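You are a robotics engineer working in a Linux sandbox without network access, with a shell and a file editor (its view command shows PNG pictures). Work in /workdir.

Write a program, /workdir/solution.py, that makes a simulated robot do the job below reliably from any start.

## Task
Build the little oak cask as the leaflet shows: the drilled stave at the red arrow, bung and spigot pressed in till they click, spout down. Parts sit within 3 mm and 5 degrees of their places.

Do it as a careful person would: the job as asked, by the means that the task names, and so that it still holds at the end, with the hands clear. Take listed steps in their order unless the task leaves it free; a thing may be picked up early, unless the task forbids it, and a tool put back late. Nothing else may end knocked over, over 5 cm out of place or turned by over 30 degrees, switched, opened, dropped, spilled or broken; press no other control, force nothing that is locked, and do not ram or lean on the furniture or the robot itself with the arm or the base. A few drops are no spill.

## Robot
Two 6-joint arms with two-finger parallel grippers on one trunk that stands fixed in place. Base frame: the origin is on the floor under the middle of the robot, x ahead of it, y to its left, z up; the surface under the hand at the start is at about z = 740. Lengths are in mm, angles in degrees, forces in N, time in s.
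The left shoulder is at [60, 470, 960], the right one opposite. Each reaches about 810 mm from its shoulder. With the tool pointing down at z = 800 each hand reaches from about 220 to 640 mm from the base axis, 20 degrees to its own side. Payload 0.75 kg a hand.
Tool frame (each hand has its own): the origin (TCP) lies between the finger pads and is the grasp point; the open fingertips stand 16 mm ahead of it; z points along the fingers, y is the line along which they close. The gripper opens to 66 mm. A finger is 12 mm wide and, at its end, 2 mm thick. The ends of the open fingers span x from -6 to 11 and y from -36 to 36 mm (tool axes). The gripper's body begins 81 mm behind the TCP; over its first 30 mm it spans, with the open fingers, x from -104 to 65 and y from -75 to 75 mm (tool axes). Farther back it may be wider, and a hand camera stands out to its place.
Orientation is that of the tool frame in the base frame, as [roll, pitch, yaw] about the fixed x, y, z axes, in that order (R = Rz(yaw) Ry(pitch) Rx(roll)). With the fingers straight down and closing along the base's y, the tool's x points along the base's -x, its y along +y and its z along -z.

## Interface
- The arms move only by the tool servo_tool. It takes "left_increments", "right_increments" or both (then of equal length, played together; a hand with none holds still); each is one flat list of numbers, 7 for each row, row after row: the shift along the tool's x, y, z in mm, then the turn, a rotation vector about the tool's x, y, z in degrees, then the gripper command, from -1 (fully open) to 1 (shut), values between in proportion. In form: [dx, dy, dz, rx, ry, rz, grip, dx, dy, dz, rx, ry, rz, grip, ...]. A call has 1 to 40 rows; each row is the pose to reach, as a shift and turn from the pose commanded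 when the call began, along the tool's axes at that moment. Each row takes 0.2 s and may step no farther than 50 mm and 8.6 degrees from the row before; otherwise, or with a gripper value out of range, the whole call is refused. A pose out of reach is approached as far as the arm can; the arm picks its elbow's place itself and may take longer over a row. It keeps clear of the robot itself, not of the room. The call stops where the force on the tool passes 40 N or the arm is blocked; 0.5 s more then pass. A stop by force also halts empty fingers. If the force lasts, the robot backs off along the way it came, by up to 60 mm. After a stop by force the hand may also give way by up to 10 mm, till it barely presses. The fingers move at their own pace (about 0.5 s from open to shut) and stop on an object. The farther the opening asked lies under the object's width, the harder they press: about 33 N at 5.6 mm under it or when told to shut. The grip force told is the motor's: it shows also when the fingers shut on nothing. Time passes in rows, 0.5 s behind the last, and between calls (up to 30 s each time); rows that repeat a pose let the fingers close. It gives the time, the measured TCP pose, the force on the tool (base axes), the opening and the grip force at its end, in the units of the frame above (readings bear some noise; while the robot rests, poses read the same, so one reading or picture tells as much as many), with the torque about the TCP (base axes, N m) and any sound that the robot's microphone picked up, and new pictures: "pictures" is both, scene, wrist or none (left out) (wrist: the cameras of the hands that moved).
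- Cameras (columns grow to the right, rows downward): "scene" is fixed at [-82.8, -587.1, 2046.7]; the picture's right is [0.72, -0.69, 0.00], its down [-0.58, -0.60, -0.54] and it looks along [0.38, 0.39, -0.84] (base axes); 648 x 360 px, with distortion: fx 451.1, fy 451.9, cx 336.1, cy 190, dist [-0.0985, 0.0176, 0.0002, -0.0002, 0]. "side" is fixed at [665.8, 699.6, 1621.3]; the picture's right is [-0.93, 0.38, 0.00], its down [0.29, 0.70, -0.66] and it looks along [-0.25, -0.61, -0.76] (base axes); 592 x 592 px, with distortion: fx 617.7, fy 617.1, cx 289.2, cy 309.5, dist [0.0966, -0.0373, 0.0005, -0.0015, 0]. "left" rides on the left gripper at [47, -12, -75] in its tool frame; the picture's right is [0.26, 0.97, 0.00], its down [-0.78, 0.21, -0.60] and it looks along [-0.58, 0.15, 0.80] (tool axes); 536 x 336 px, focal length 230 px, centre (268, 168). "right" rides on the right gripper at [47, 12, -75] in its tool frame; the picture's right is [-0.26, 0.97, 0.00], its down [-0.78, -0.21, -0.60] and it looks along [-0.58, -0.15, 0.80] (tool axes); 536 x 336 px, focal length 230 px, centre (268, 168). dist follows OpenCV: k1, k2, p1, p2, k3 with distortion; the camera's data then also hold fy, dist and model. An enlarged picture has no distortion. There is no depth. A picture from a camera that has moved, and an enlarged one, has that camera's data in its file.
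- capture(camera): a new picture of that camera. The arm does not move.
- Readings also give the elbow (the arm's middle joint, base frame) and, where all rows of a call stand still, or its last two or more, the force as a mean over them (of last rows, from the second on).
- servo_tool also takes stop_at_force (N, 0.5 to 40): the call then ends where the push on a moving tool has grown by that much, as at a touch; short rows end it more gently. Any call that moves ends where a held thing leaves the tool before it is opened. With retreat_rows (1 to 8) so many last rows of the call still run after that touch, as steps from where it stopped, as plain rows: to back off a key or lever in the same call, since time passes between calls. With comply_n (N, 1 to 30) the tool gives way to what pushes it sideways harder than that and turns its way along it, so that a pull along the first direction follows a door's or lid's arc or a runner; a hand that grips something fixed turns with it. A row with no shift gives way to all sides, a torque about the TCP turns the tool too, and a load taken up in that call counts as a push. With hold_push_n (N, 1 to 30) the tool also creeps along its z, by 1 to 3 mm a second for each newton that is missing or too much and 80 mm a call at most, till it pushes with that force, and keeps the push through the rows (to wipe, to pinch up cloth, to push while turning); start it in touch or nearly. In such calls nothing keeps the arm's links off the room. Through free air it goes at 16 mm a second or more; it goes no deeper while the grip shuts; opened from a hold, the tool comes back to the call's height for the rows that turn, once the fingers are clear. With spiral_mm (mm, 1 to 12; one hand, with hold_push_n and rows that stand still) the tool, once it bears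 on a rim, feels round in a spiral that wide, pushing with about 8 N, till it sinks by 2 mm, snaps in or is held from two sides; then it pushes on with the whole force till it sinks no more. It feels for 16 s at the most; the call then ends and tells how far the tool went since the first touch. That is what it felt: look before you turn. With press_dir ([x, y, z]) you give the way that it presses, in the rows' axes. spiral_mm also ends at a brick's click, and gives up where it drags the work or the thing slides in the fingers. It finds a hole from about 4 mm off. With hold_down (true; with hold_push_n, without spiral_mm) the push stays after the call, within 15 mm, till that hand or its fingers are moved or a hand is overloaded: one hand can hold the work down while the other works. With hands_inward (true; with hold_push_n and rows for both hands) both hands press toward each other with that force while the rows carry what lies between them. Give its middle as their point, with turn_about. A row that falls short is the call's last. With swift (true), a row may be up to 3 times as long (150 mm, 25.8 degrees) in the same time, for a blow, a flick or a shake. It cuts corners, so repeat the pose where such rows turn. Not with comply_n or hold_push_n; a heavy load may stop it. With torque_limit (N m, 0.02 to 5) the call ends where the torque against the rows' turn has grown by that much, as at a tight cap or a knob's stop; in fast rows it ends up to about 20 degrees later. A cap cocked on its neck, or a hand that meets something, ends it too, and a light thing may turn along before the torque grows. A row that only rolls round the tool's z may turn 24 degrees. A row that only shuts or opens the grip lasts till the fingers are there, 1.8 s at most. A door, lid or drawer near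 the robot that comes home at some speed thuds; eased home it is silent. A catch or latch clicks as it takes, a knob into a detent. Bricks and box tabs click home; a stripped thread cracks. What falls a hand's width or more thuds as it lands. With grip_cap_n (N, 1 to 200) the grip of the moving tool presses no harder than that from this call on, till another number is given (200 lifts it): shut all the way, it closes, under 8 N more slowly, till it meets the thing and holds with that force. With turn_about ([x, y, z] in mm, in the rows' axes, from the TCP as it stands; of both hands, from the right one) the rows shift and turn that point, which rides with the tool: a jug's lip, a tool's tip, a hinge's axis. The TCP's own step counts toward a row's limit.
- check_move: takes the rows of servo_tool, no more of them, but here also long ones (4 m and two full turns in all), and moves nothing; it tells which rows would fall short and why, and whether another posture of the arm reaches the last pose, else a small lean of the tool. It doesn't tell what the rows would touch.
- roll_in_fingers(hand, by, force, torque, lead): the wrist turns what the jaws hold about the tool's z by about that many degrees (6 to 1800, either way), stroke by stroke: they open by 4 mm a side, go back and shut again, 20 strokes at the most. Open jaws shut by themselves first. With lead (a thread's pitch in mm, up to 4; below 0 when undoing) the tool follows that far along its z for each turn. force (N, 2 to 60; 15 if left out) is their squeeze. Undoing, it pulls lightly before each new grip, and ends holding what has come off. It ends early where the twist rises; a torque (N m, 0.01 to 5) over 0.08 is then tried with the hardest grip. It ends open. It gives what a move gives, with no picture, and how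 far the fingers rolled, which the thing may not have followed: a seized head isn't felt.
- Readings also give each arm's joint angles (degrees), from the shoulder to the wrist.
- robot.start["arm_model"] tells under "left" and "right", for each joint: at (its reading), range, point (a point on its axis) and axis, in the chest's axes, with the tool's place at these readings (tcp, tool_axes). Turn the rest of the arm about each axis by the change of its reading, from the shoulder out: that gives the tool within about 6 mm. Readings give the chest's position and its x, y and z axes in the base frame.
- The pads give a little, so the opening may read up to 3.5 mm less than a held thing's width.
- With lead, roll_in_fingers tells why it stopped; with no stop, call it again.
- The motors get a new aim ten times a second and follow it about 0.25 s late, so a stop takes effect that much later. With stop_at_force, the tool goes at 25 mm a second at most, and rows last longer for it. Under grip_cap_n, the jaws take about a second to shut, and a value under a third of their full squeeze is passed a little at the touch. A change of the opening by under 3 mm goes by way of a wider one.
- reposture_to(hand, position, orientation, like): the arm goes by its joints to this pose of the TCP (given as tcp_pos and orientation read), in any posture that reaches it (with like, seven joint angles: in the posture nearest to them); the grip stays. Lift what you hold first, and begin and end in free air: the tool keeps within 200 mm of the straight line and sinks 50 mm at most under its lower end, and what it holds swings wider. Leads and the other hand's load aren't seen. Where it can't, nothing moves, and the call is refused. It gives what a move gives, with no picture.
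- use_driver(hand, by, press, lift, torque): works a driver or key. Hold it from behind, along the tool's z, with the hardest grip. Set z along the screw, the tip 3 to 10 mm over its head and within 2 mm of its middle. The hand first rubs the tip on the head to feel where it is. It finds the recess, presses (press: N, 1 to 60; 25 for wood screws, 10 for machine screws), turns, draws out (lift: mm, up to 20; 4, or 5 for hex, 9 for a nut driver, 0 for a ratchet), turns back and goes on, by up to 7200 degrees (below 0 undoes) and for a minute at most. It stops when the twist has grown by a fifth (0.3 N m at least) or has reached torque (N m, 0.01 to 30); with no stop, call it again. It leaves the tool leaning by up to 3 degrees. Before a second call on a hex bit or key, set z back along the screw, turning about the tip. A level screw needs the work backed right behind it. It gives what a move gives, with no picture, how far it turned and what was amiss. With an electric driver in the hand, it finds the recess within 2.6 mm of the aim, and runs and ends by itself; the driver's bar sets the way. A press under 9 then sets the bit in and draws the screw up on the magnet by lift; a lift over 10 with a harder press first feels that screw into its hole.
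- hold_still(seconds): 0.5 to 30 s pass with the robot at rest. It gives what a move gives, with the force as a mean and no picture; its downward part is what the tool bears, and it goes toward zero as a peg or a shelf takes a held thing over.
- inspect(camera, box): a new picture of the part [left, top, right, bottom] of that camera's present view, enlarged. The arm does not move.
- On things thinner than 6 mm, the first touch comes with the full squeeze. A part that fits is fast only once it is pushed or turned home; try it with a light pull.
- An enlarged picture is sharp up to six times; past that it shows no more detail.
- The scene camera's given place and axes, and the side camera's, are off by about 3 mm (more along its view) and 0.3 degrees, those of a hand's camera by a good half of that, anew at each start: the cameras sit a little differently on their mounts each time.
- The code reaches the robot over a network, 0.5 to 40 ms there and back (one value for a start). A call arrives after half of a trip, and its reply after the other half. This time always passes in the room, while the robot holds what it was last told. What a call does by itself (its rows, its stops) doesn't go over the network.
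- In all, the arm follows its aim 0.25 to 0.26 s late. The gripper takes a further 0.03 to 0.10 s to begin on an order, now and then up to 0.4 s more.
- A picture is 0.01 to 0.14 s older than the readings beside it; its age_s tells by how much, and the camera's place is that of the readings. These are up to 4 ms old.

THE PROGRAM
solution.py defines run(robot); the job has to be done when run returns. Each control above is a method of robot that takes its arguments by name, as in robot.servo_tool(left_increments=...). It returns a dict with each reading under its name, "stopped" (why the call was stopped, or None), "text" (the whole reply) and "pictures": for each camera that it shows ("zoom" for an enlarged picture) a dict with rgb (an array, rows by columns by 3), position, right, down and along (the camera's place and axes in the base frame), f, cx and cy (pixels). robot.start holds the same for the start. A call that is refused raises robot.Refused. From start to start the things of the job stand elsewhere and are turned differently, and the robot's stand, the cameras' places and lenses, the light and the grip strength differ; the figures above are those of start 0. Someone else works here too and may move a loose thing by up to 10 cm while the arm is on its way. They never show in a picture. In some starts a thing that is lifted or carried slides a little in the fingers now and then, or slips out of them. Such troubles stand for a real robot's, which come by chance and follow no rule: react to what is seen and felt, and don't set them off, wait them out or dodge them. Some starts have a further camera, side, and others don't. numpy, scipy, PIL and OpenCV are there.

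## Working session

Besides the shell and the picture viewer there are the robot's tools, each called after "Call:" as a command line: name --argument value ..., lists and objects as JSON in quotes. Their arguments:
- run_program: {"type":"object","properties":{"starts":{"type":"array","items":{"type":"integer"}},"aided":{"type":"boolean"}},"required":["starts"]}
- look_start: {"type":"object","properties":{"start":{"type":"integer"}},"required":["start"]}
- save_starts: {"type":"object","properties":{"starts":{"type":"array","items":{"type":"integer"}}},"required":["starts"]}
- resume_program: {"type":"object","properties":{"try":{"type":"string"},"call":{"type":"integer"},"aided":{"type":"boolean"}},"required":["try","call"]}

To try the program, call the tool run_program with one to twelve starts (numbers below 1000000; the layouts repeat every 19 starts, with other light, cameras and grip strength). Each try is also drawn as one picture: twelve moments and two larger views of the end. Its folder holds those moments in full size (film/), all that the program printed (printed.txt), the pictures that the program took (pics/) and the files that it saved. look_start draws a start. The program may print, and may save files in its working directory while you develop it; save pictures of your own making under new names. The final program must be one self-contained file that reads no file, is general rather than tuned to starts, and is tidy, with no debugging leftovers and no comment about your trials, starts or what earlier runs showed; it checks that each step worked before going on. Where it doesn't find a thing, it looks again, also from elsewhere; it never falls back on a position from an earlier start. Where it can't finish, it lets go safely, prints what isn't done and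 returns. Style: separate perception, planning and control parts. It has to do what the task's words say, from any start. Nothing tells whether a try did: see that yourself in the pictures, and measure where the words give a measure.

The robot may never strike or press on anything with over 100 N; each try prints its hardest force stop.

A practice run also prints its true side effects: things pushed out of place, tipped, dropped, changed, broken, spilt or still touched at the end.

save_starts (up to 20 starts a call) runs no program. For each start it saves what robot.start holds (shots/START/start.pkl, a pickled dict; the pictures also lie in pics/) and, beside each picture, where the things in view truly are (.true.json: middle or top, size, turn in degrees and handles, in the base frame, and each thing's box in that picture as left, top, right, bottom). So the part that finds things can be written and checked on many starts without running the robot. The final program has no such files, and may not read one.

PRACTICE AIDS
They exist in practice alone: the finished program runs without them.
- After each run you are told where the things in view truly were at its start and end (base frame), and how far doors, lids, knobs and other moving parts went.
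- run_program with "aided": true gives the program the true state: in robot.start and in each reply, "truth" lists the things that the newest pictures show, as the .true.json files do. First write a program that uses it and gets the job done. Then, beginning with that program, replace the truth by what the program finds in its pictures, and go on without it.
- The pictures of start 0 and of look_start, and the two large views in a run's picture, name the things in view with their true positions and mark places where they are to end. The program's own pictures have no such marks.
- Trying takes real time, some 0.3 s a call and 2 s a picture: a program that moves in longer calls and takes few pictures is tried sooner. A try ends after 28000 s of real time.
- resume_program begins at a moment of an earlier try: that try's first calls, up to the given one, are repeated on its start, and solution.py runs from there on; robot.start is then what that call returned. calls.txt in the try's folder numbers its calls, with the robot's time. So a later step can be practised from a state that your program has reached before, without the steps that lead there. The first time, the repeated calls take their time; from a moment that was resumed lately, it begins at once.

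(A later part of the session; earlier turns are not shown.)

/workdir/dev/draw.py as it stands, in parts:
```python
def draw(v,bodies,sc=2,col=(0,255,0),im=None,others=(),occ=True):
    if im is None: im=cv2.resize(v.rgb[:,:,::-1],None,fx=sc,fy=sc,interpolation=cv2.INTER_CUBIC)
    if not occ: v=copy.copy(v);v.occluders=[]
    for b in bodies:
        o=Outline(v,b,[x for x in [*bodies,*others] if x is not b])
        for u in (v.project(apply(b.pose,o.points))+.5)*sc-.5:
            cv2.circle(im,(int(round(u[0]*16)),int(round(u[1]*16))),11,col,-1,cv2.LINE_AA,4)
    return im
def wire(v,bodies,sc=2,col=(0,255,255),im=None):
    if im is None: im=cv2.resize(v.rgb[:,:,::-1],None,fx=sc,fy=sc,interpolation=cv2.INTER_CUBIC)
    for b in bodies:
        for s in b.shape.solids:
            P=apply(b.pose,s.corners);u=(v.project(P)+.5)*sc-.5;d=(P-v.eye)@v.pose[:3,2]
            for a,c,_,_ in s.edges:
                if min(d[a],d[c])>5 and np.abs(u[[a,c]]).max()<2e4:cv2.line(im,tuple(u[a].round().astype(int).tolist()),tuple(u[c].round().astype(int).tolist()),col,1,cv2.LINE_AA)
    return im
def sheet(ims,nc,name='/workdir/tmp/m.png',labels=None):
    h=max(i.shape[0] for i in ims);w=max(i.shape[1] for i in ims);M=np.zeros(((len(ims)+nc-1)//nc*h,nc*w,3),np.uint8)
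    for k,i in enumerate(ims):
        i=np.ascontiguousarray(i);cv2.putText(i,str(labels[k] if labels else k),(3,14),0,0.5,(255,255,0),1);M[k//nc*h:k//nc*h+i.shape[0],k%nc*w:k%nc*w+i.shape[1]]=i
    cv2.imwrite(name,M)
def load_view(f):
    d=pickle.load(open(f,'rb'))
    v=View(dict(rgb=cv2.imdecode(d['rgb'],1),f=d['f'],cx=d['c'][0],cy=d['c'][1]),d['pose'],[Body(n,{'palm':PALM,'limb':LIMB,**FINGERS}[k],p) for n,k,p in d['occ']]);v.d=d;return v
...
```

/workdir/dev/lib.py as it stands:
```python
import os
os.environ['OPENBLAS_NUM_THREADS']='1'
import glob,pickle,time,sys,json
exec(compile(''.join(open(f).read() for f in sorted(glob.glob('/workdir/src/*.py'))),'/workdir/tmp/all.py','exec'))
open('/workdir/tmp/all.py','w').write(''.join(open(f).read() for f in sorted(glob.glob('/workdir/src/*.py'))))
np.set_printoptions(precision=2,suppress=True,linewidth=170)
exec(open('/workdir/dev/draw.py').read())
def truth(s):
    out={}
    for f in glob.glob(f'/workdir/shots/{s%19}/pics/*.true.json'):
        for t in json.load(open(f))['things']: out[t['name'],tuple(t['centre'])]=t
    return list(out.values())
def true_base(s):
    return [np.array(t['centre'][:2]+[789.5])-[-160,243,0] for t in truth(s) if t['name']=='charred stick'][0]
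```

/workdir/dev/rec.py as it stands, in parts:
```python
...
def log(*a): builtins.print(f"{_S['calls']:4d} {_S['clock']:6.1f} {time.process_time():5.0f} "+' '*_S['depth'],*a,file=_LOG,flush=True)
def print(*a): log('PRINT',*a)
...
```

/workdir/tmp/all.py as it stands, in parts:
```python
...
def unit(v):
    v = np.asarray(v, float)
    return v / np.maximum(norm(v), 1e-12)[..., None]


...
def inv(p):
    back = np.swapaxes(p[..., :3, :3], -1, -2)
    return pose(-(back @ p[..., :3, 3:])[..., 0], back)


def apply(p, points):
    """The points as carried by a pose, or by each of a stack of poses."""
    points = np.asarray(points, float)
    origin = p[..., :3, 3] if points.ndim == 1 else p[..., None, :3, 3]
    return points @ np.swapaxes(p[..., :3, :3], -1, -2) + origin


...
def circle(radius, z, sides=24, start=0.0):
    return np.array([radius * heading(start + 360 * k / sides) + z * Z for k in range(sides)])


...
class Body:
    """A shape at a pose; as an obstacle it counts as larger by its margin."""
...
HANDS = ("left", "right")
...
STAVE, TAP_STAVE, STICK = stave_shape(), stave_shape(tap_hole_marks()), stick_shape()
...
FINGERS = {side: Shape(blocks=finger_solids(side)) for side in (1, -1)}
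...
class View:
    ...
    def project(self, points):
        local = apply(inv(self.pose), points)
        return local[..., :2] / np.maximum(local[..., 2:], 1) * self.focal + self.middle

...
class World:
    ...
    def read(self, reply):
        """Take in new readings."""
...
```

View /workdir/tmp/m.png

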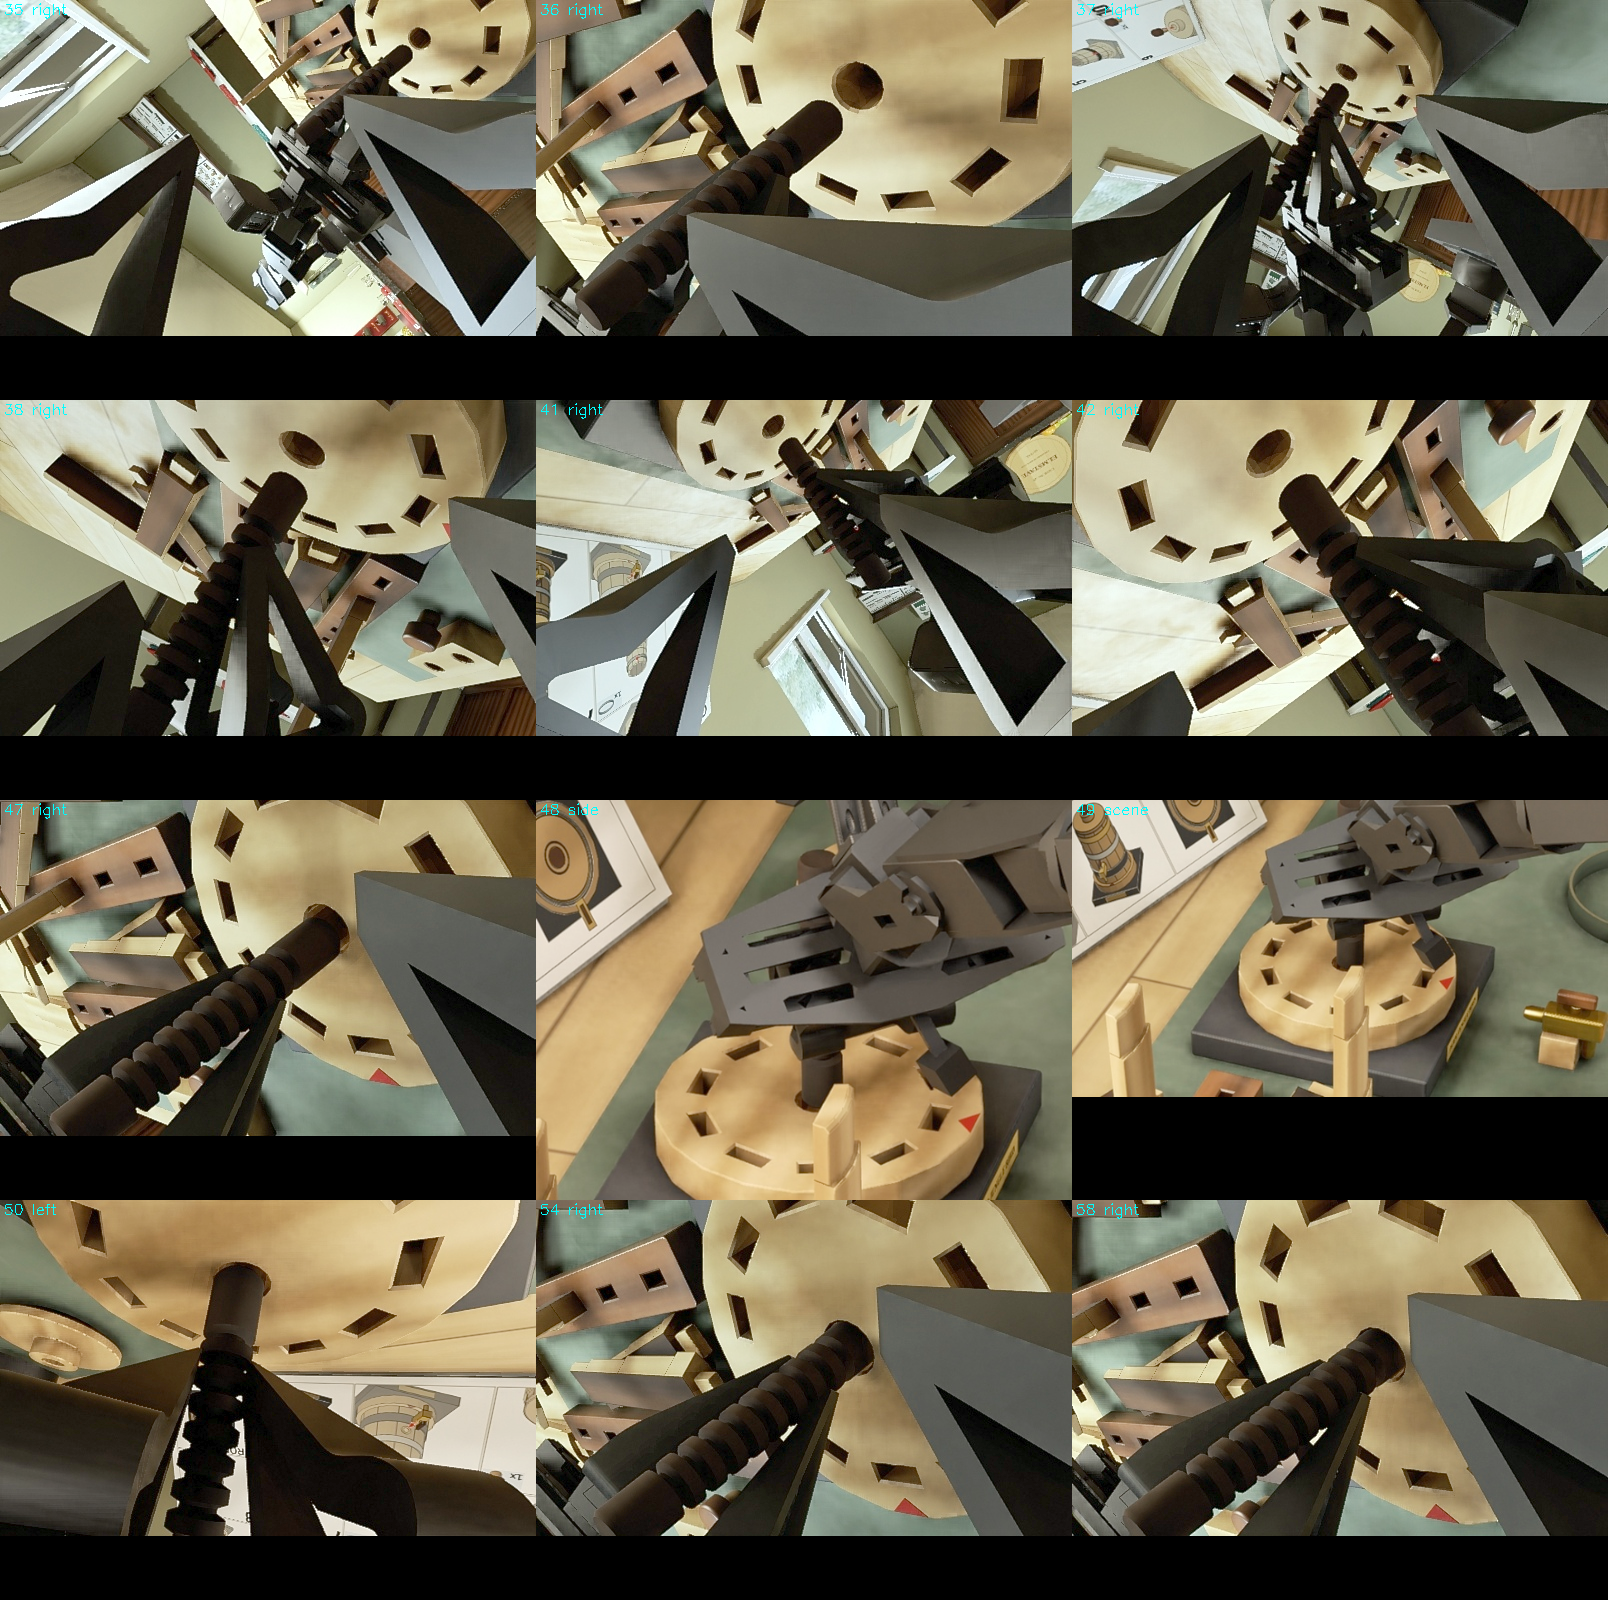

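```bash
cd /workdir && cat > tmp/a.py <<'E'
exec(open('/workdir/dev/lib.py').read())
ims=[]
for run,n in (('019_start1',31),('019_start1',68),('019_start1',69),('019_start1',67),('019_start1',66),('019_start1',29)):
    v=load_view(f'runs/{run}/v{n:03d}.pkl');T=v.d['things']
    v.rgb=np.clip(255*(v.rgb/255.)**0.6,0,255).astype(np.uint8)
    B=[Body(n,STICK,p) for n,p,h in T if n=='stick']
    u=v.project(apply(B[0].pose,STICK.corners));c=(u.min(0)+u.max(0))/2;r=np.ptp(u,axis=0).max()*.6
    sc=520/(2*r);im=draw(v,B,sc=sc)
    raw=cv2.resize(v.rgb[:,:,::-1],None,fx=sc,fy=sc,interpolation=cv2.INTER_CUBIC)
    ims.append(cv2.getRectSubPix(im if n in(31,) else raw,(520,520),tuple((c*sc).tolist())))
sheet(ims,3)
E
python tmp/a.py
```

```text
(no output)
```

View /workdir/tmp/m.png

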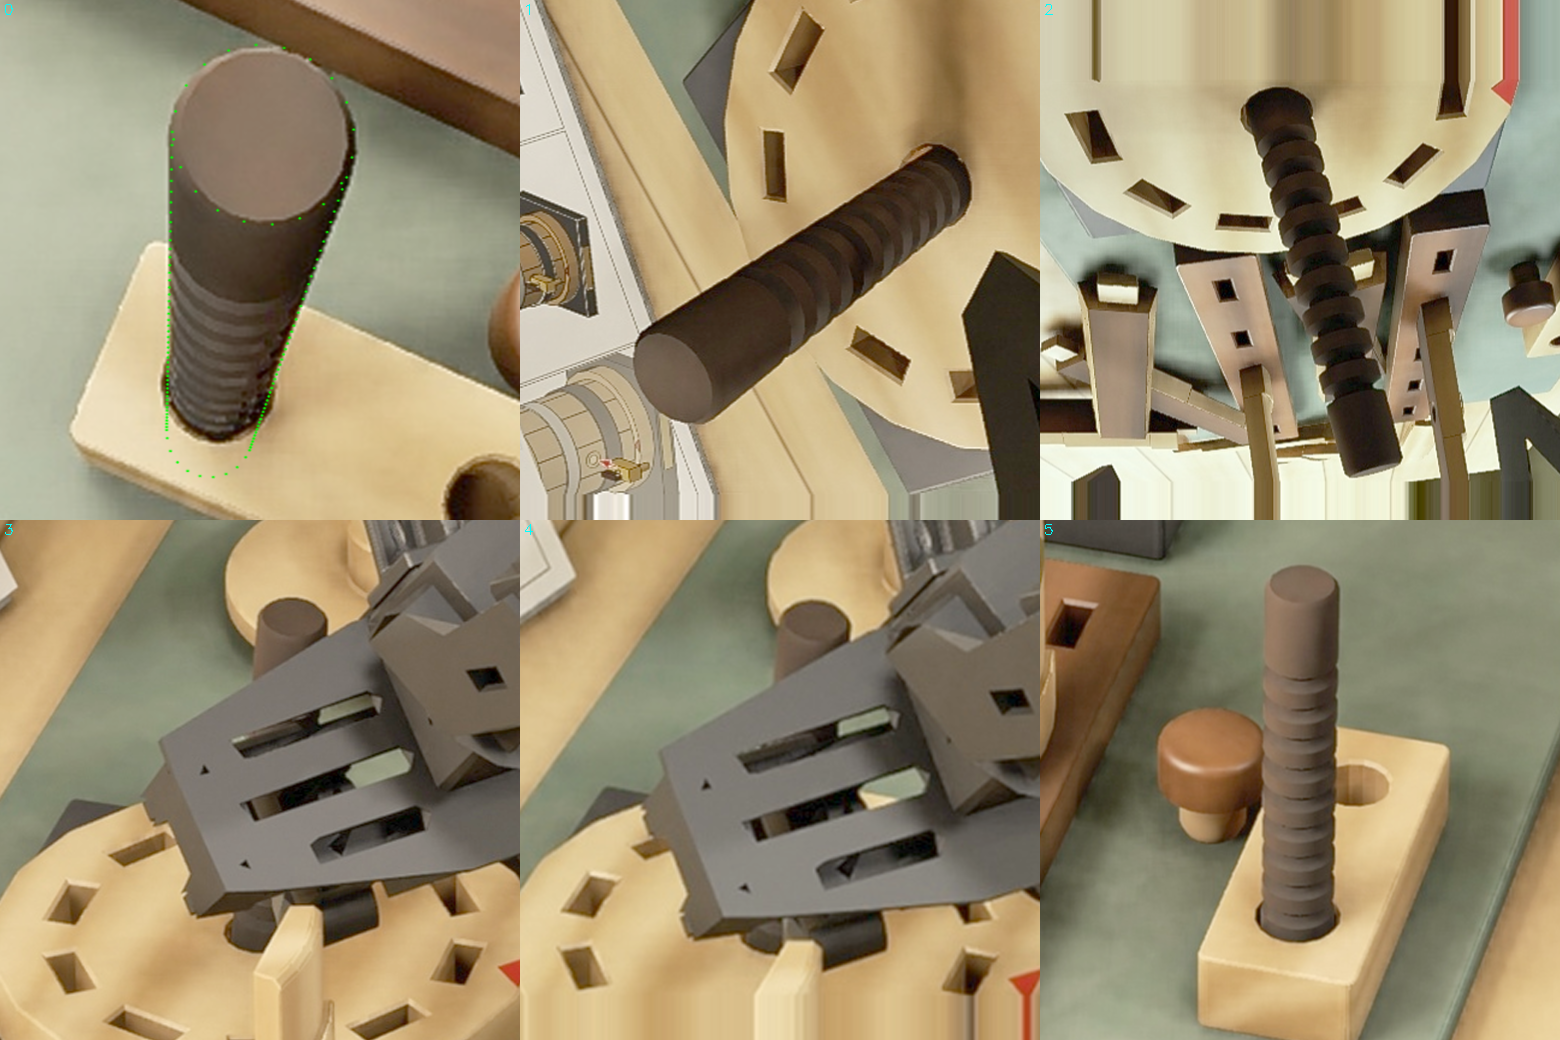

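```bash
cd /workdir && cat > dev/ins.py <<'E'
# one line per insertion: pecks, heights after each lean, and the fit after release
import sys,re
for d in sys.argv[1:]:
    print(d);cur=None
    for l in open(d+'/log.txt'):
        t=l[17:].strip();c=l[:4]
        if t.startswith('insertion'):
            if cur:print(cur)
            g=re.search(r'G\((\w+),w(\d+).*p\[(.*?)\],y.*z\[(.*?)\]',t);cur=f"{c} {t.split('@')[0][10:]:10s} {re.search(r'S.(-?\d+)',t)[1]:>4s} {re.search(r',s([\d.]+)',t)[1][:4]} {g[1][0]} w{g[2]} h{g[3].split()[-1]} |"
        elif cur:
            if t.startswith('hover'):cur+=' h'
            elif t.startswith('drive_home'):cur+=' D'
            elif t.startswith('lean'):cur+=' L%d(F%d)'%(round(sum(float(x)**2 for x in re.search(r'\[(.*?)\]',t)[1].split())**.5),round(sum(float(x)**2 for x in re.search(r'F \[(.*?)\]',t)[1].split(','))**.5));aft=1
            elif t.startswith('miss fit'):cur+=' FIT '+re.search(r'\[(.*?)\]',t)[1].replace('  ',' ')+(' NOT' if 'NOT' in t else '')
            elif t.startswith('miss') and cur.endswith(')'):cur+=' '+re.search(r'\[(.*?)\]',t)[1].split()[0]
            elif t.startswith('PRINT'):cur+=' !'+t[15:50]
            elif t.startswith(('take ','review')):print(cur);cur=None
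    if cur:print(cur)
E
python dev/ins.py runs/019_start{0,2,3,4,6} | cut -c1-260
```

```text
runs/019_start0
  73 stick         0 0 l w17 h42. | h L3(F4) 3.22 D L5(F12) 1.13 FIT -0.17 0.69 0.2 
 118 tap stave   180 0 l w15 h58. | h L3(F6) 3.68 D L5(F12) 0.72 FIT 0.46 0.77 0.18
 177 stave         0 0 l w10 h135. | h L3(F7) 0.46 D FIT 0.16 1.31 0.2 
 253 stave        36 0 l w14 h58. | h L3(F6) 1.43 D FIT -0.07 1.16 0.69
 303 stave       -36 0 r w10 h136. | h h h h L3(F6) -0.04 D FIT -0.15 0.59 1.5 
 385 stave        72 0 l w15 h59. | h L3(F8) 1.95 D L5(F15) 1.23 FIT 0.19 0.87 0.53
 438 stave       -72 0 r w12 h86. | h L3(F6) 1.1 D FIT -0.04 1.22 0.29
 484 stave       108 0 r w10 h137. | h L3(F6) 5.56 D L5(F13) 5.43 L9(F20) 5.22 L13(F27) 4.81 FIT 0.45 0.58 0.2 
 547 stave      -108 0 r w10 h135. | h L3(F9) 1.03 D FIT 0.11 0.68 0.21
 602 stave       144 0 r w10 h142. | h L3(F4) -0.43 D FIT 0.38 1.64 0.7 
 661 stave      -144 0 l w10 h142. | h L3(F3) 0.55 D FIT 0.23 1.27 0.52
 708 iron hoop     0 119. r w3 h19. | h h h D FIT 1.67 1.33 0.38 NOT FIT 1.79 1.26 0.3  NOT L5(F13) L5(F15) FIT 2.  1.23 0.9  NOT FIT 2.11 1.42 0.79 NOT !no hand can press on the iron hoop. FIT 1.71 1.25 2.38 NOT FIT 1.96 0.76 1.95 NOT
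 794 steel hoop    0 71.0 r w4 h14. | h D FIT 2.15 0.56 0.51 NOT FIT 1.  0.91 0.32
 833 brass hoop    0 20.7 r w3 h15. | h D FIT 0.63 1.76 0.2  FIT 1.09 1.37 0.58
 868 lid           0 0 r w40 h19. | h h h h D
runs/019_start2
  69 stick         0 0 l w18 h43. | h L3(F4) 5.41 D L5(F13) -0.1 FIT 0.14 0.56 0.2 
 115 tap stave   180 0 l w12 h109. | h L3(F2) 5.64 D L5(F7) 0.18 FIT 0.43 0.22 0.68
 151 stave         0 0 l w12 h86. | h L3(F12) 2.22 D L5(F9) -0.15 FIT 0.45 0.86 0.3 
 224 stave        36 0 l w12 h83. | h L3(F6) 0.49 D FIT 0.32 0.54 0.61
 272 stave       -36 0 r w12 h88. | h L3(F5) 0.54 D FIT 1.27 0.92 0.28
 365 stave        72 0 l w12 h112. | h L3(F2) 1.82 D L5(F9) 0.06 FIT -0.2  0.38 0.51
 467 stave       -72 0 r w12 h110. | h L3(F12) 0.4 D FIT 0.46 1.11 0.17
 514 stave       108 0 r w9 h141. | h L3(F9) 11.51 D L5(F15) 11.22 L9(F20) 11.16 L13(F29) 10.87 FIT 0.  1.04 0.27
 571 stave      -108 0 r w12 h135. | h L3(F10) 10.13 D L5(F15) 9.65 L9(F24) 9.49 L13(F32) 9.85 FIT 1.19 0.51 0.08
 631 stave       144 4 r w9 h141. | h L3(F7) 1.18 D FIT 0.36 0.75 0.09 L5(F13) L6(F11)
 708 stave      -144 0 l w9 h143. | h L3(F5) 3.86 D L5(F11) -0.18 FIT -0.29 0.69 0.79
 766 iron hoop     0 119. r w3 h23. | h h h D FIT 1.74 1.71 0.4  NOT FIT 1.99 1.47 0.68 NOT !no hand can press on the iron hoop. FIT 1.83 1.64 0.39 NOT FIT 1.79 1.36 0.15 NOT
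 847 steel hoop    0 71.0 r w4 h16. | h D FIT 0.2 0.72 0.99
 884 brass hoop    0 20.7 r w4 h15. | h D
runs/019_start3
  69 stick         0 0 l w18 h82. | h L3(F5) -0.89 D FIT -0.42 0.54 0.18
 112 tap stave   180 0 l w10 h137. | h L3(F3) 1.19 D FIT 0.27 0.2 0.38 !the stave can be neither gripped no
 165 stave         0 0 r w12 h85. | h L3(F6) 0.29 D FIT 0.3 1.46 0.51
 227 stave        36 0 l w12 h109. | h h L3(F4) 1.31 D FIT 1.4 0.55 0.85
 296 stave       -36 0 r w12 h110. | h L3(F6) 0.2 D FIT 0.25 1.03 0.9 
 353 stave        72 0 l w14 h58. | h L3(F5) 0.95 D FIT 0.15 0.51 0.21
 398 stave       -72 0 r w12 h109. | h L3(F6) 0.14 D FIT -0.97 0.37 0.69
 458 stave       108 0 r w12 h134. | h L3(F4) 1.54 D L5(F11) 0.28 FIT -0.14 1.05 0.14
 584 stave      -108 0 r w12 h133. | !the stave has slid in the fingers.
 591 stave      -108 0 r w12 h134. | h L3(F3) 2.69 D L5(F9) 1.01 FIT 0.42 1.37 1.14
 660 stave       144 0 r w10 h140. | h L3(F10) 2.86 D L5(F10) 0.32 FIT -0.41 0.81 1.12
 739 stave      -144 0 r w12 h132. | h L3(F12) 1.69 D L5(F12) 1.22 FIT 0.14 0.25 0.39
 796 iron hoop     0 119. r w4 h19. | h D FIT 4.27 1.41 2.21 NOT FIT 2.26 2.03 0.82 NOT L5(F9) L5(F12) FIT 2.23 1.93 1.  NOT FIT 2.18 1.9 0.84 NOT L5(F2) L5(F8) L9(F2) FIT 1.84 2.11 1.22 NOT FIT 1.23 2.05 0.73
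 875 steel hoop    0 69.0 r w4 h16. | h D FIT 51.65 1.43 0.72 NOT FIT 51.46 1.15 0.07 NOT L5(F3) L5(F3)
runs/019_start4
  71 stick         0 0 l w18 h41. | h L3(F6) 5.51 D L5(F14) 0.61 FIT -0.19 0.74 0.42
 113 tap stave   180 0 l w15 h60. | h L3(F5) 1.97 D L5(F12) 0.29 FIT 0.14 0.75 0.49
 160 stave         0 0 r w9 h135. | h L3(F10) -0.28 D FIT -0.37 1.06 0.46
 220 stave        36 0 l w15 h29. | h L3(F7) 4.42 D L5(F12) -0.05 FIT 0.54 0.51 0.7 
 361 stave       -36 0 r w10 h136. | h L3(F2) 2.5 D L5(F9) -0.07 FIT -0.29 1.  0.65
 439 stave        72 0 l w12 h111. | h L3(F7) 0.13 D FIT -0.  0.74 0.22
 488 stave       -72 0 r w12 h134. | h L3(F5) 0.4 D FIT -0.96 1.16 1.03
 551 stave       108 0 r w10 h140. | h L3(F10) 11.88 D L5(F16) 12.82 L9(F21) 13.27 L13(F33) 13.46 FIT -0.04 0.69 0.11
 633 stave      -108 0 r w9 h142. | h !the stave isn't where it was.
 648 stave      -108 0 r w9 h142. | h h L3(F9) 8.65 D L5(F16) 9.08 L9(F21) 9.45 L13(F27) 10.49 FIT 0.29 0.85 0.2 
 728 stave       144 7 r w10 h139. | h L3(F5) 0.84 D FIT 0.4 1.  1.01 !no stave is to be seen. !no stave is to be seen. !no stave is to be seen. !no stave is to be seen. !no stave is to be seen. !no stave is to be seen. !no stave is to be seen. !no stave is to
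runs/019_start6
  68 stick         0 0 l w18 h42. | h L3(F4) 3.65 D L5(F14) 0.45 FIT 0.2 2.  0.58
 111 tap stave   180 0 l w12 h109. | h L3(F2) 1.34 D FIT 0.32 0.66 0.46
 147 stave         0 0 l w12 h108. | h L3(F5) 1.24 D FIT 0.55 1.34 0.38
 212 stave        36 0 l w12 h108. | h L3(F4) 3.12 D L5(F9) -0.94 FIT -0.47 1.97 0.43
 265 stave       -36 0 r w10 h132. | h h h h h h h h h h h h h h h h h h h h h h h h !the stave doesn't go in.
 491 stave       -36 0 r w10 h133. | h L3(F7) 1.59 D L5(F13) 1.28 FIT 0.42 0.55 1.12
 555 stave        72 0 l w15 h59. | h L3(F7) 2.73 D L5(F15) -0.97 FIT -0.37 1.11 0.24 FIT -0.15 0.92 0.83
 611 stave       -72 0 r w12 h133. | h L3(F6) 0.63 D FIT 0.44 1.14 0.44
 677 stave       108 0 l w12 h111. | h L3(F3) 1.47 D FIT -0.04 0.46 0.77 FIT 1.61 0.66 0.41 NOT L5(F17) L5(F14) FIT 1.61 0.52 0.94 NOT FIT 1.66 0.2 0.95 NOT
 799 stave      -108 0 l w12 h133. | h L3(F6) 2.26 D L5(F10) 1.3 FIT 0.59 1.36 0.5 
 886 stave       144 0 r w10 h142. | h L3(F5) 0.64 D FIT -0.06 0.79 0.61
```

```bash
cd /workdir && cut -c1-170 runs/019_start6/log.txt | awk '$1>=255 && $1<=330' | grep -v "pre \[" | head -90; echo ...; cut -c1-170 runs/019_start6/log.txt | awk '$1>=455 && $1<=510' | grep -v "pre \[" | head -60
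```

```text
 256  638.3   237   v129 right f230 | kit 67/0.46/67 d1.7,0.2 | stave 40/0.52/40 d4.7,2.1
 258  641.4   238   v130 right f230 | kit 90/0.55/90 d1.5,0.1 | stave 55/0.57/55 d1.2,0.7
 261  648.1   238   grip right 0.0 -> 8.7 F [-1.2, -2.9, 3.8]
 262  649.4   238   grip left 52.2 -> 52.2 F [0.6, -1.8, 0.5]
 264  651.8   239   v131 left f230 | kit 64/0.76/64 d0.6,0.1 | stave 41/0.72/41 d4.7,4.9
 265  651.8   239  v132 right f230 | kit 104/0.54/104 d3.7,0.3 | stave NO 2/0.35/0
 265  651.8   239  == CK stave S(-36) seated 4
 265  651.8   240  insertion stave@[-114. -139.  148.] S(-36) P(c0.9,s0,o22) G(right,w10,o66,c0.0,f-1,p[ -1.   5. 132.],y[1.   0.08 0.  ],z[-0.08  1.   -0.03])
 270  677.5   243  v133 left f230 | kit 151/0.56/151 d1.8,0.3 | stave 26/0.58/7 d3.5,2.1
 271  677.5   244  v134 left f709 | kit 67/0.64/67 d0.4,0.1 | stave 66/0.72/66 d0.8,0.5
 273  684.9   246  v135 left f230 | kit 208/0.64/208 d0.4,0.3 | stave 52/0.64/52 d1.6,0.3
 274  684.9   249  hover .
 274  684.9   249   v136 left f811 | kit 30/0.45/30 d0.7,0.1 | stave 37/0.56/37 d0.4,0.5
 276  691.4   250   v137 left f758 | kit 48/0.52/48 d1.3,0.1 | stave 28/0.59/28 d1.1,0.5
 277  691.4   251   v138 side f3894 | kit 158/0.55/158 d0.1,0.0 | stave 61/0.73/61 d0.7,0.1
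 277  691.4   251   miss [22.79  1.22  0.89] tip [ 0.93  0.79 22.79] rot [0.6  0.58] sd 0.33
 279  696.2   251  hover .
 281  698.3   252   v139 left f750 | kit 49/0.56/49 d0.6,0.1 | stave 26/0.56/26 d0.7,0.6
 282  698.3   253   v140 side f3888 | kit 167/0.52/167 d0.1,0.0 | stave 59/0.68/59 d0.3,0.3
 282  698.3   253   miss [22.75  2.29  0.65] tip [ 2.19 -0.68 22.75] rot [-0.    0.39] sd 0.35
 284  702.4   254   v141 left f750 | kit 43/0.52/43 d0.5,0.1 | stave 26/0.56/26 d0.4,0.1
 285  702.4   254   v142 side f3894 | kit 163/0.54/163 d0.1,0.0 | stave 46/0.67/46 d0.3,0.1
 285  702.4   254   miss [22.52  3.27  0.81] tip [ 2.94  1.44 22.52] rot [0.7  0.33] sd 0.34
 287  705.8   255   v143 left f750 | kit 43/0.54/43 d0.5,0.1 | stave 28/0.58/28 d0.1,0.2
 287  705.8   255   miss [22.38  3.89  0.77] tip [ 3.56  1.57 22.38] rot [0.7  0.07] sd 0.35
 289  708.8   256   v144 left f747 | kit 57/0.61/57 d1.2,0.1 | stave 26/0.54/26 d0.2,0.1
 290  708.8   256   v145 side f3894 | kit 178/0.57/178 d0.0,0.0 | stave 45/0.65/45 d0.2,0.1
 290  708.8   256   miss [22.15  3.94  0.7 ] tip [ 3.64  1.53 22.15] rot [0.55 0.03] sd 0.31
 292  712.8   256  hover .
 294  714.9   257   v146 left f747 | kit 53/0.56/53 d1.2,0.1 | stave 29/0.58/29 d1.0,0.5
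 295  714.9   258   v147 side f3931 | kit 171/0.51/171 d0.1,0.0 | stave 55/0.69/55 d0.2,0.5
 295  714.9   258   miss [21.52  3.3   0.42] tip [ 3.29  0.31 21.52] rot [0.33 0.21] sd 0.33
 297  719.1   259   v148 left f765 | kit 41/0.44/41 d0.4,0.0 | stave 30/0.55/30 d0.3,0.2
 297  719.1   259   miss [21.87  1.67  0.29] tip [ 1.64  0.31 21.87] rot [ 0.28 -0.05] sd 0.38
 299  723.2   259  hover .
 301  725.5   260   v149 left f765 | kit 54/0.49/8 d0.6,0.2 | stave 38/0.64/38 d0.3,0.5
 302  725.5   261   v150 side f3891 | kit 164/0.51/164 d0.1,0.0 | stave 62/0.68/20 d1.3,1.2
 302  725.5   261   miss [21.56  3.67  0.5 ] tip [ 2.97 -2.15 21.56] rot [-0.47 -0.16] sd 0.34
 304  729.5   262   v151 left f765 | kit 58/0.50/9 d0.1,0.1 | stave 43/0.69/43 d0.9,0.3
 305  729.5   262   v152 side f3891 | kit 169/0.51/169 d0.1,0.0 | stave 72/0.75/72 d0.5,0.1
 305  729.5   262   miss [20.98  0.85  0.48] tip [ 0.84  0.17 20.98] rot [ 0.45 -0.03] sd 0.34
 309  736.0   264  v153 left f230 | kit 152/0.57/152 d1.0,0.1 | stave 18/0.59/18 d0.7,0.4
 310  736.0   265  hover .
 310  736.0   265   v154 left f880 | kit 53/0.53/8 d1.5,0.1 | stave 27/0.57/27 d1.2,0.6
 312  740.1   265   v155 left f795 | kit 86/0.54/86 d1.0,0.1 | stave 26/0.56/26 d0.4,0.1
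 313  740.1   266   v156 side f3891 | kit 149/0.51/149 d0.0,0.0 | stave 53/0.74/53 d0.7,0.1
 314  740.1   267   v157 scene f1981 | kit 116/0.49/116 d0.0,0.0 | stave 41/0.52/41 d1.1,0.2
 314  740.1   267   miss [21.91  2.02  0.62] tip [ 0.36  1.98 21.91] rot [ 0.54 -0.3 ] sd 0.22
 316  744.6   267   v158 left f773 | kit 82/0.54/82 d0.6,0.1 | stave 23/0.54/23 d0.5,0.0
 317  744.6   268   v159 side f3894 | kit 159/0.51/159 d0.0,0.0 | stave 47/0.73/47 d0.2,0.0
 317  744.6   268   miss [21.55  1.99  0.49] tip [ 0.94  1.75 21.55] rot [ 0.38 -0.3 ] sd 0.35
 319  748.5   268  hover .
 321  750.8   269   v160 left f770 | kit 80/0.55/80 d0.6,0.1 | stave 21/0.51/21 d1.3,1.0
 322  750.8   269   v161 side f3891 | kit 158/0.51/158 d0.0,0.0 | stave 55/0.64/55 d0.1,0.2
 323  750.8   270   v162 scene f1977 | kit 132/0.50/132 d0.1,0.0 | stave 43/0.53/43 d1.1,0.1
 323  750.8   270   miss [21.55  0.93  0.59] tip [-0.83 -0.41 21.55] rot [-0.31  0.27] sd 0.23
 325  755.7   270  hover .
 327  757.8   271   v163 left f800 | kit 83/0.56/83 d0.8,0.2 | stave 15/0.49/15 d1.9,0.9
 328  757.8   271   v164 side f3931 | kit 160/0.51/160 d0.0,0.0 | stave 60/0.66/60 d0.5,0.1
 329  757.8   272   v165 scene f1977 | kit 130/0.50/130 d0.1,0.0 | stave 46/0.55/46 d0.8,0.1
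 329  757.8   272   miss [21.3   1.6   0.67] tip [-1.03 -1.22 21.3 ] rot [-0.46  0.29] sd 0.23
...
 458  938.1   331  v228 left f230 | kit 165/0.58/165 d1.9,0.0 | stave NO 8/0.54/8 | stave 14/0.54/14 d3.3,3.8
 459  938.1   332  v229 left f770 | kit 33/0.45/33 d0.8,0.1 | stave 50/0.70/5 d4.7,2.9
 460  942.4   332  PRINT Setback: the stave doesn't go in.
 460  942.4   332  == CK stave S(-36) seated 4
 460  942.4   335  pass_on stave@[ 51. -40.  89.] G(left,w15,o66,c0.0,f57,p[ 0.  0. 58.],y[1. 0. 0.],z[ 0.   -0.71  0.71]) .
 462  954.2   337   find_in_hand stave@[-114. -149.  133.]
 462  954.2   337    v230 right f230 | kit 93/0.52/93 d1.6,0.2 | stave NO 2/0.37/2
 463  954.2   342    v231 right f230 | kit 100/0.53/100 d0.4,0.1 | stave NO 2/0.37/2
 466  972.9   343    v232 left f230 | kit 147/0.61/147 d2.8,0.3 | stave 48/0.62/48 d1.4,1.7
 467  972.9   344   v233 left f576 | kit 142/0.72/142 d0.8,0.1 | stave 84/0.66/84 d1.2,0.7
 469  980.1   345   v234 left f230 | kit 28/0.67/6 d3.0,0.3 | stave 39/0.62/39 d1.3,1.2
 471  983.0   346   v235 left f230 | kit NO 3/0.59/3 | stave 36/0.59/36 d1.1,0.4
 473  986.8   346   grip left 0.0 -> 13.0 F [-3.0, 6.9, 3.2]
 474  988.2   346   grip right 24.2 -> 24.1 F [-3.9, -3.0, 0.1]
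 476  990.7   347   v236 right f230 | kit 134/0.55/134 d1.2,0.2 | stave 71/0.64/71 d2.7,1.9
 477  990.7   348  v237 left f230 | kit NO 0/0.00/0 | stave 20/0.60/3 d1.6,0.9
 477  990.7   348  == CK stave S(-36) seated 4
 477  990.7   349  pass_on stave@[-115. -148.  130.] G(right,w9,o66,c1.1,f287,p[ -2.   0. 135.],y[1. 0. 0.],z[ 0.  1. -0.]) .
 480 1005.8   351   v238 left f230 | kit 23/0.65/14 d1.6,0.1 | stave 26/0.70/26 d0.4,0.6
 482 1009.7   352   v239 right f230 | kit 82/0.47/82 d1.3,0.1 | stave 59/0.63/59 d1.8,3.1
 484 1013.1   353   v240 right f230 | kit 87/0.47/87 d1.4,0.1 | stave 73/0.66/73 d0.5,0.2
 487 1020.4   353   grip right 0.0 -> 8.6 F [-3.2, -2.8, 1.1]
 488 1021.7   353   grip left 29.5 -> 29.4 F [-0.7, 1.2, 0.9]
 490 1024.1   355   v241 left f230 | kit 53/0.69/53 d1.5,0.3 | stave 43/0.63/43 d1.4,3.0
 491 1024.1   356  v242 right f230 | kit 98/0.49/98 d1.6,0.2 | stave 4/0.40/4 d0.6,0.1
 491 1024.1   356  == CK stave S(-36) seated 4
 491 1024.1   356  insertion stave@[-148. -143.  154.] S(-36) P(c0.6,s0,o22) G(right,w10,o66,c0.0,f-1,p[ -2.   2. 133.],y[1.   0.04 0.02],z[-0.04  1.   -0.05])
 495 1043.3   357  v243 left f230 | kit 100/0.59/100 d2.0,0.2 | stave 25/0.60/25 d3.6,1.6
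 496 1043.3   358  v244 left f666 | kit 51/0.60/51 d0.4,0.1 | stave 66/0.72/66 d1.2,0.8
 498 1049.2   359  v245 left f230 | kit 124/0.60/124 d2.1,0.2 | stave 16/0.64/16 d1.4,0.1
 499 1049.2   360  hover .
 499 1049.2   360   v246 left f677 | kit 48/0.55/48 d0.2,0.0 | stave 21/0.70/21 d0.7,0.2
 501 1053.1   361   v247 left f644 | kit 39/0.51/39 d0.2,0.0 | stave 17/0.62/5 d0.7,0.1
 502 1053.1   362   v248 side f3891 | kit 75/0.45/75 d0.0,0.0 | stave 51/0.60/51 d2.0,0.4
 503 1053.1   363   v249 scene f1977 | kit 131/0.50/131 d0.0,0.0 | stave 63/0.63/63 d0.8,0.2
 503 1053.1   363   miss [16.72  0.7   0.35] tip [-0.59 -0.38 16.72] rot [-0.15  0.12] sd 0.23
 505 1057.9   363  lean right [ 0. -0. -3.] F [-0.1, 0.0, 6.5] off [-0.33 -0.35 -7.53] ok
 506 1057.9   363  v250 scene f1980 | kit 136/0.51/136 d0.0,0.0 | stave 72/0.69/72 d2.0,0.9
 506 1057.9   363  miss [1.59 0.26 0.51] tip [-0.22  0.13  1.59] rot [0.2  0.45] sd 1.31
 506 1057.9   363  drive_home
 507 1059.9   363   lean right [ 0. -0. -5.] F [-3.3, -2.6, 12.4] off [0.04 0.32 1.55] ok
 508 1059.9   364   v251 scene f1977 | kit 135/0.51/135 d0.0,0.0 | stave 71/0.68/71 d0.4,0.3
 508 1059.9   364   miss [1.28 0.14 0.2 ] tip [-0.1   0.09  1.28] rot [-0.04 -0.18] sd 1.44
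 510 1063.2   364  grip right 21.9 -> 21.9 F [-4.4, -3.1, 1.2]
```

```bash
cd /workdir && cat > dev/arms.py <<'E'
# arms.py run v1 v2 ... : views with the robot's model drawn in
exec(open('/workdir/dev/lib.py').read())
ims=[];L=[]
for a in sys.argv[1:]:
    if not a.isdigit():run=a;continue
    v=load_view(f'{run}/v{int(a):03d}.pkl')
    v.rgb=np.clip(255*(v.rgb/255.)**0.7,0,255).astype(np.uint8);sc=780/v.size[0]
    im=wire(v,[b for b in v.occluders if os.environ.get('RAW') is None],sc=sc);ims.append(im[:int(os.environ.get('H',600))]);L.append(f"{run[-10:]} {a} {v.d['name']}")
sheet(ims,2,labels=L)
E
python dev/arms.py runs/019_start6 138 157 133 135
```

```text
(no output)
```

View /workdir/tmp/m.png

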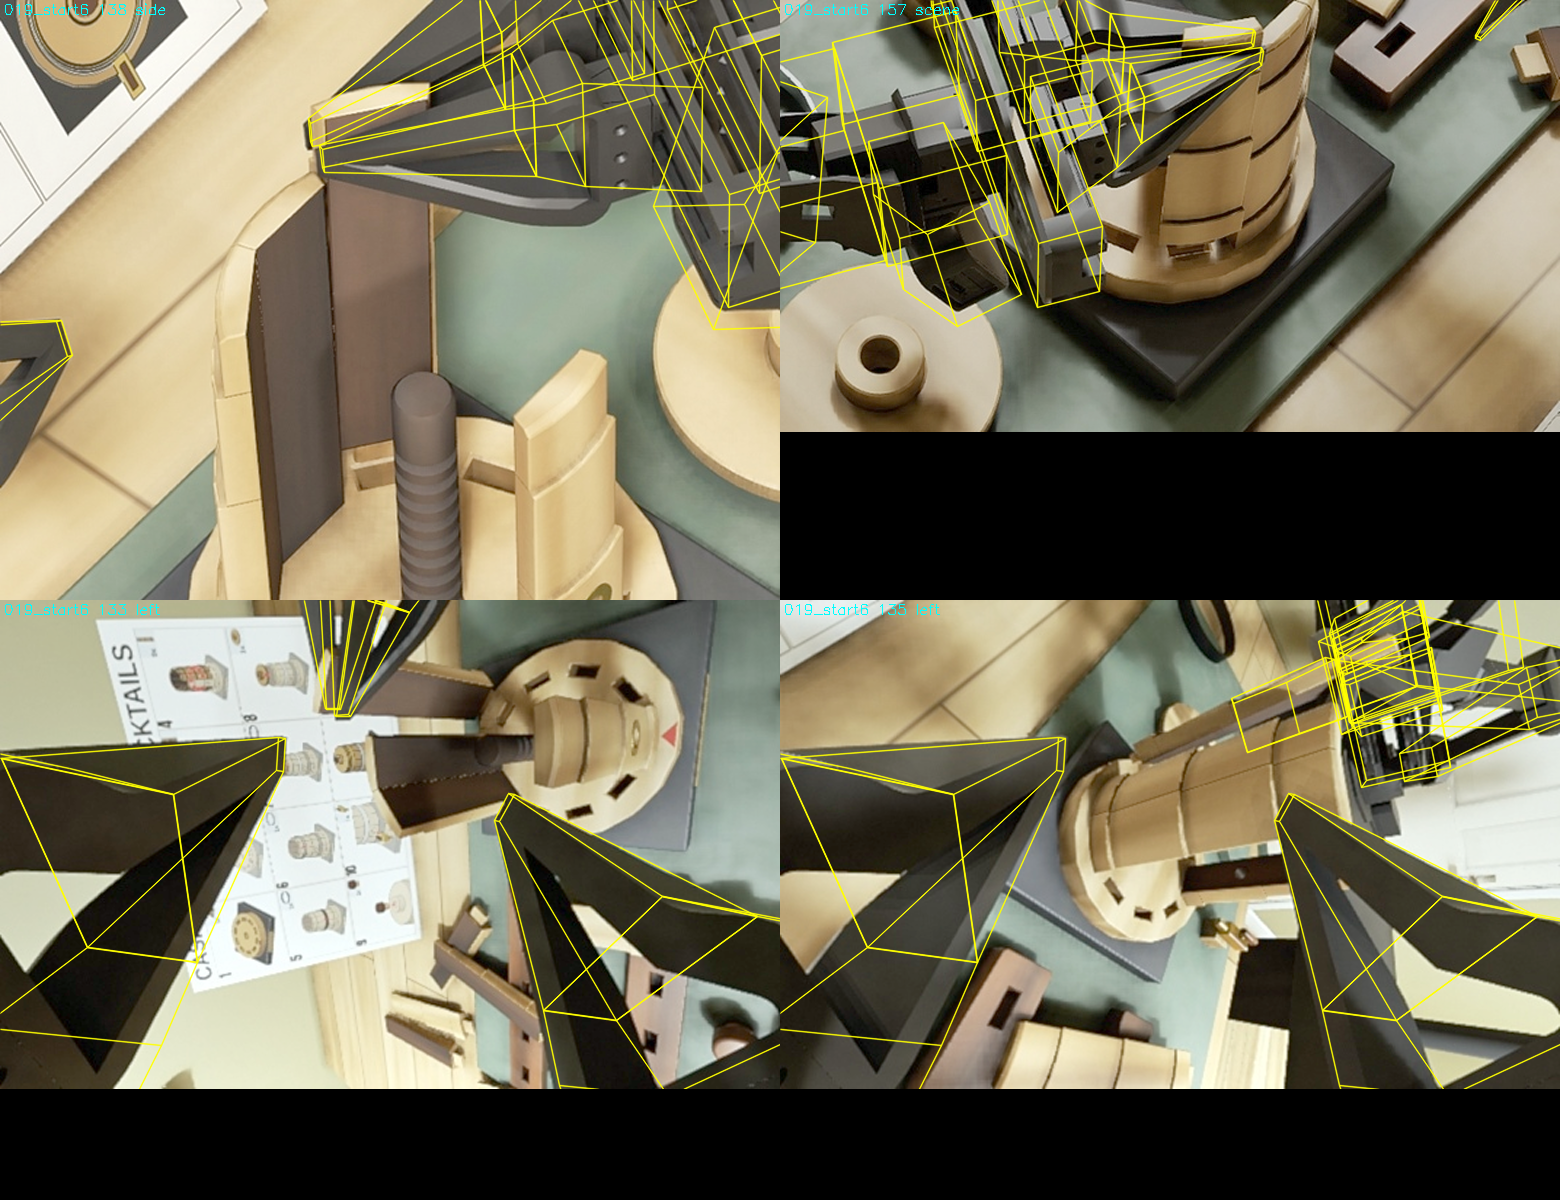

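```bash
cd /workdir && cat > tmp/a.py <<'E'
exec(open('/workdir/dev/lib.py').read())
C={0:[],1:[]}
for f in glob.glob('runs/019_start[02346]/v*.pkl'):
    d=pickle.load(open(f,'rb'));cam=d['pose'];H,W=None,None
    for n,k,p in d['occ']:
        if k in(1,-1) and n!=d['name']:
            loc=apply(inv(cam),apply(p,np.array([[5,0,15],[5,k*30,-75]])));
            if loc[:,2].min()<50:continue
            u=loc[:,:2]/loc[:,2:]*d['f']+d['c'];size=(536,336) if d['name'] in HANDS else (648,360) if d['name']=='scene' else (592,592)
            if (u<5).any() or (u>np.array(size)-5).any():continue
            ray=unit(apply(p,[5,10*k,-30])-cam[:3,3]);r=ray@p[:3,:3]
            sc=min(d['f'],1300 if d['name'] in HANDS else 3500)/loc[:,2].mean()
            if abs(r[0])>.96:C[0].append((sc,f,n,k,p))
            if r[1]*k<-.95:C[1].append((sc,f,n,k,p))
ims=[];L=[]
for ax in(0,1):
    C[ax].sort(key=lambda c:-c[0]);print(len(C[ax]))
    for sc,f,n,k,p in C[ax][:24:4]:
        v=load_view(f);v.rgb=np.clip(255*(v.rgb/255.)**0.55,0,255).astype(np.uint8)
        zz,yy=np.meshgrid(np.arange(-105,25,.25),np.arange(-25,55,.25) if ax==0 else np.arange(-35,45,.25))
        P=np.stack([5+0*zz,k*yy,zz],-1) if ax==0 else np.stack([yy,k*(8+0*zz),zz],-1)
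        u=v.project(apply(p,P.reshape(-1,3))).reshape(*zz.shape,2).astype(np.float32)
        im=cv2.remap(v.rgb[:,:,::-1],u[...,0],u[...,1],cv2.INTER_CUBIC);y0=yy.min()
        for z in range(-100,21,20):
            for y in range(-20,51,10):cv2.circle(im,(int((z+105)*4),int((y-y0)*4)),2 if y else 3,(0,0,255),-1)
        for s in FINGERS[1].solids:
            c=s.corners[:,[2,1-ax]];h=cv2.convexHull(((c-[-105,y0])*4).astype(np.int32));cv2.polylines(im,[h],True,(0,255,255),1)
        ims.append(im);L.append(f[9:]+n+str(k))
sheet(ims,3,labels=L)
E
python tmp/a.py
```

```text
33
8
```

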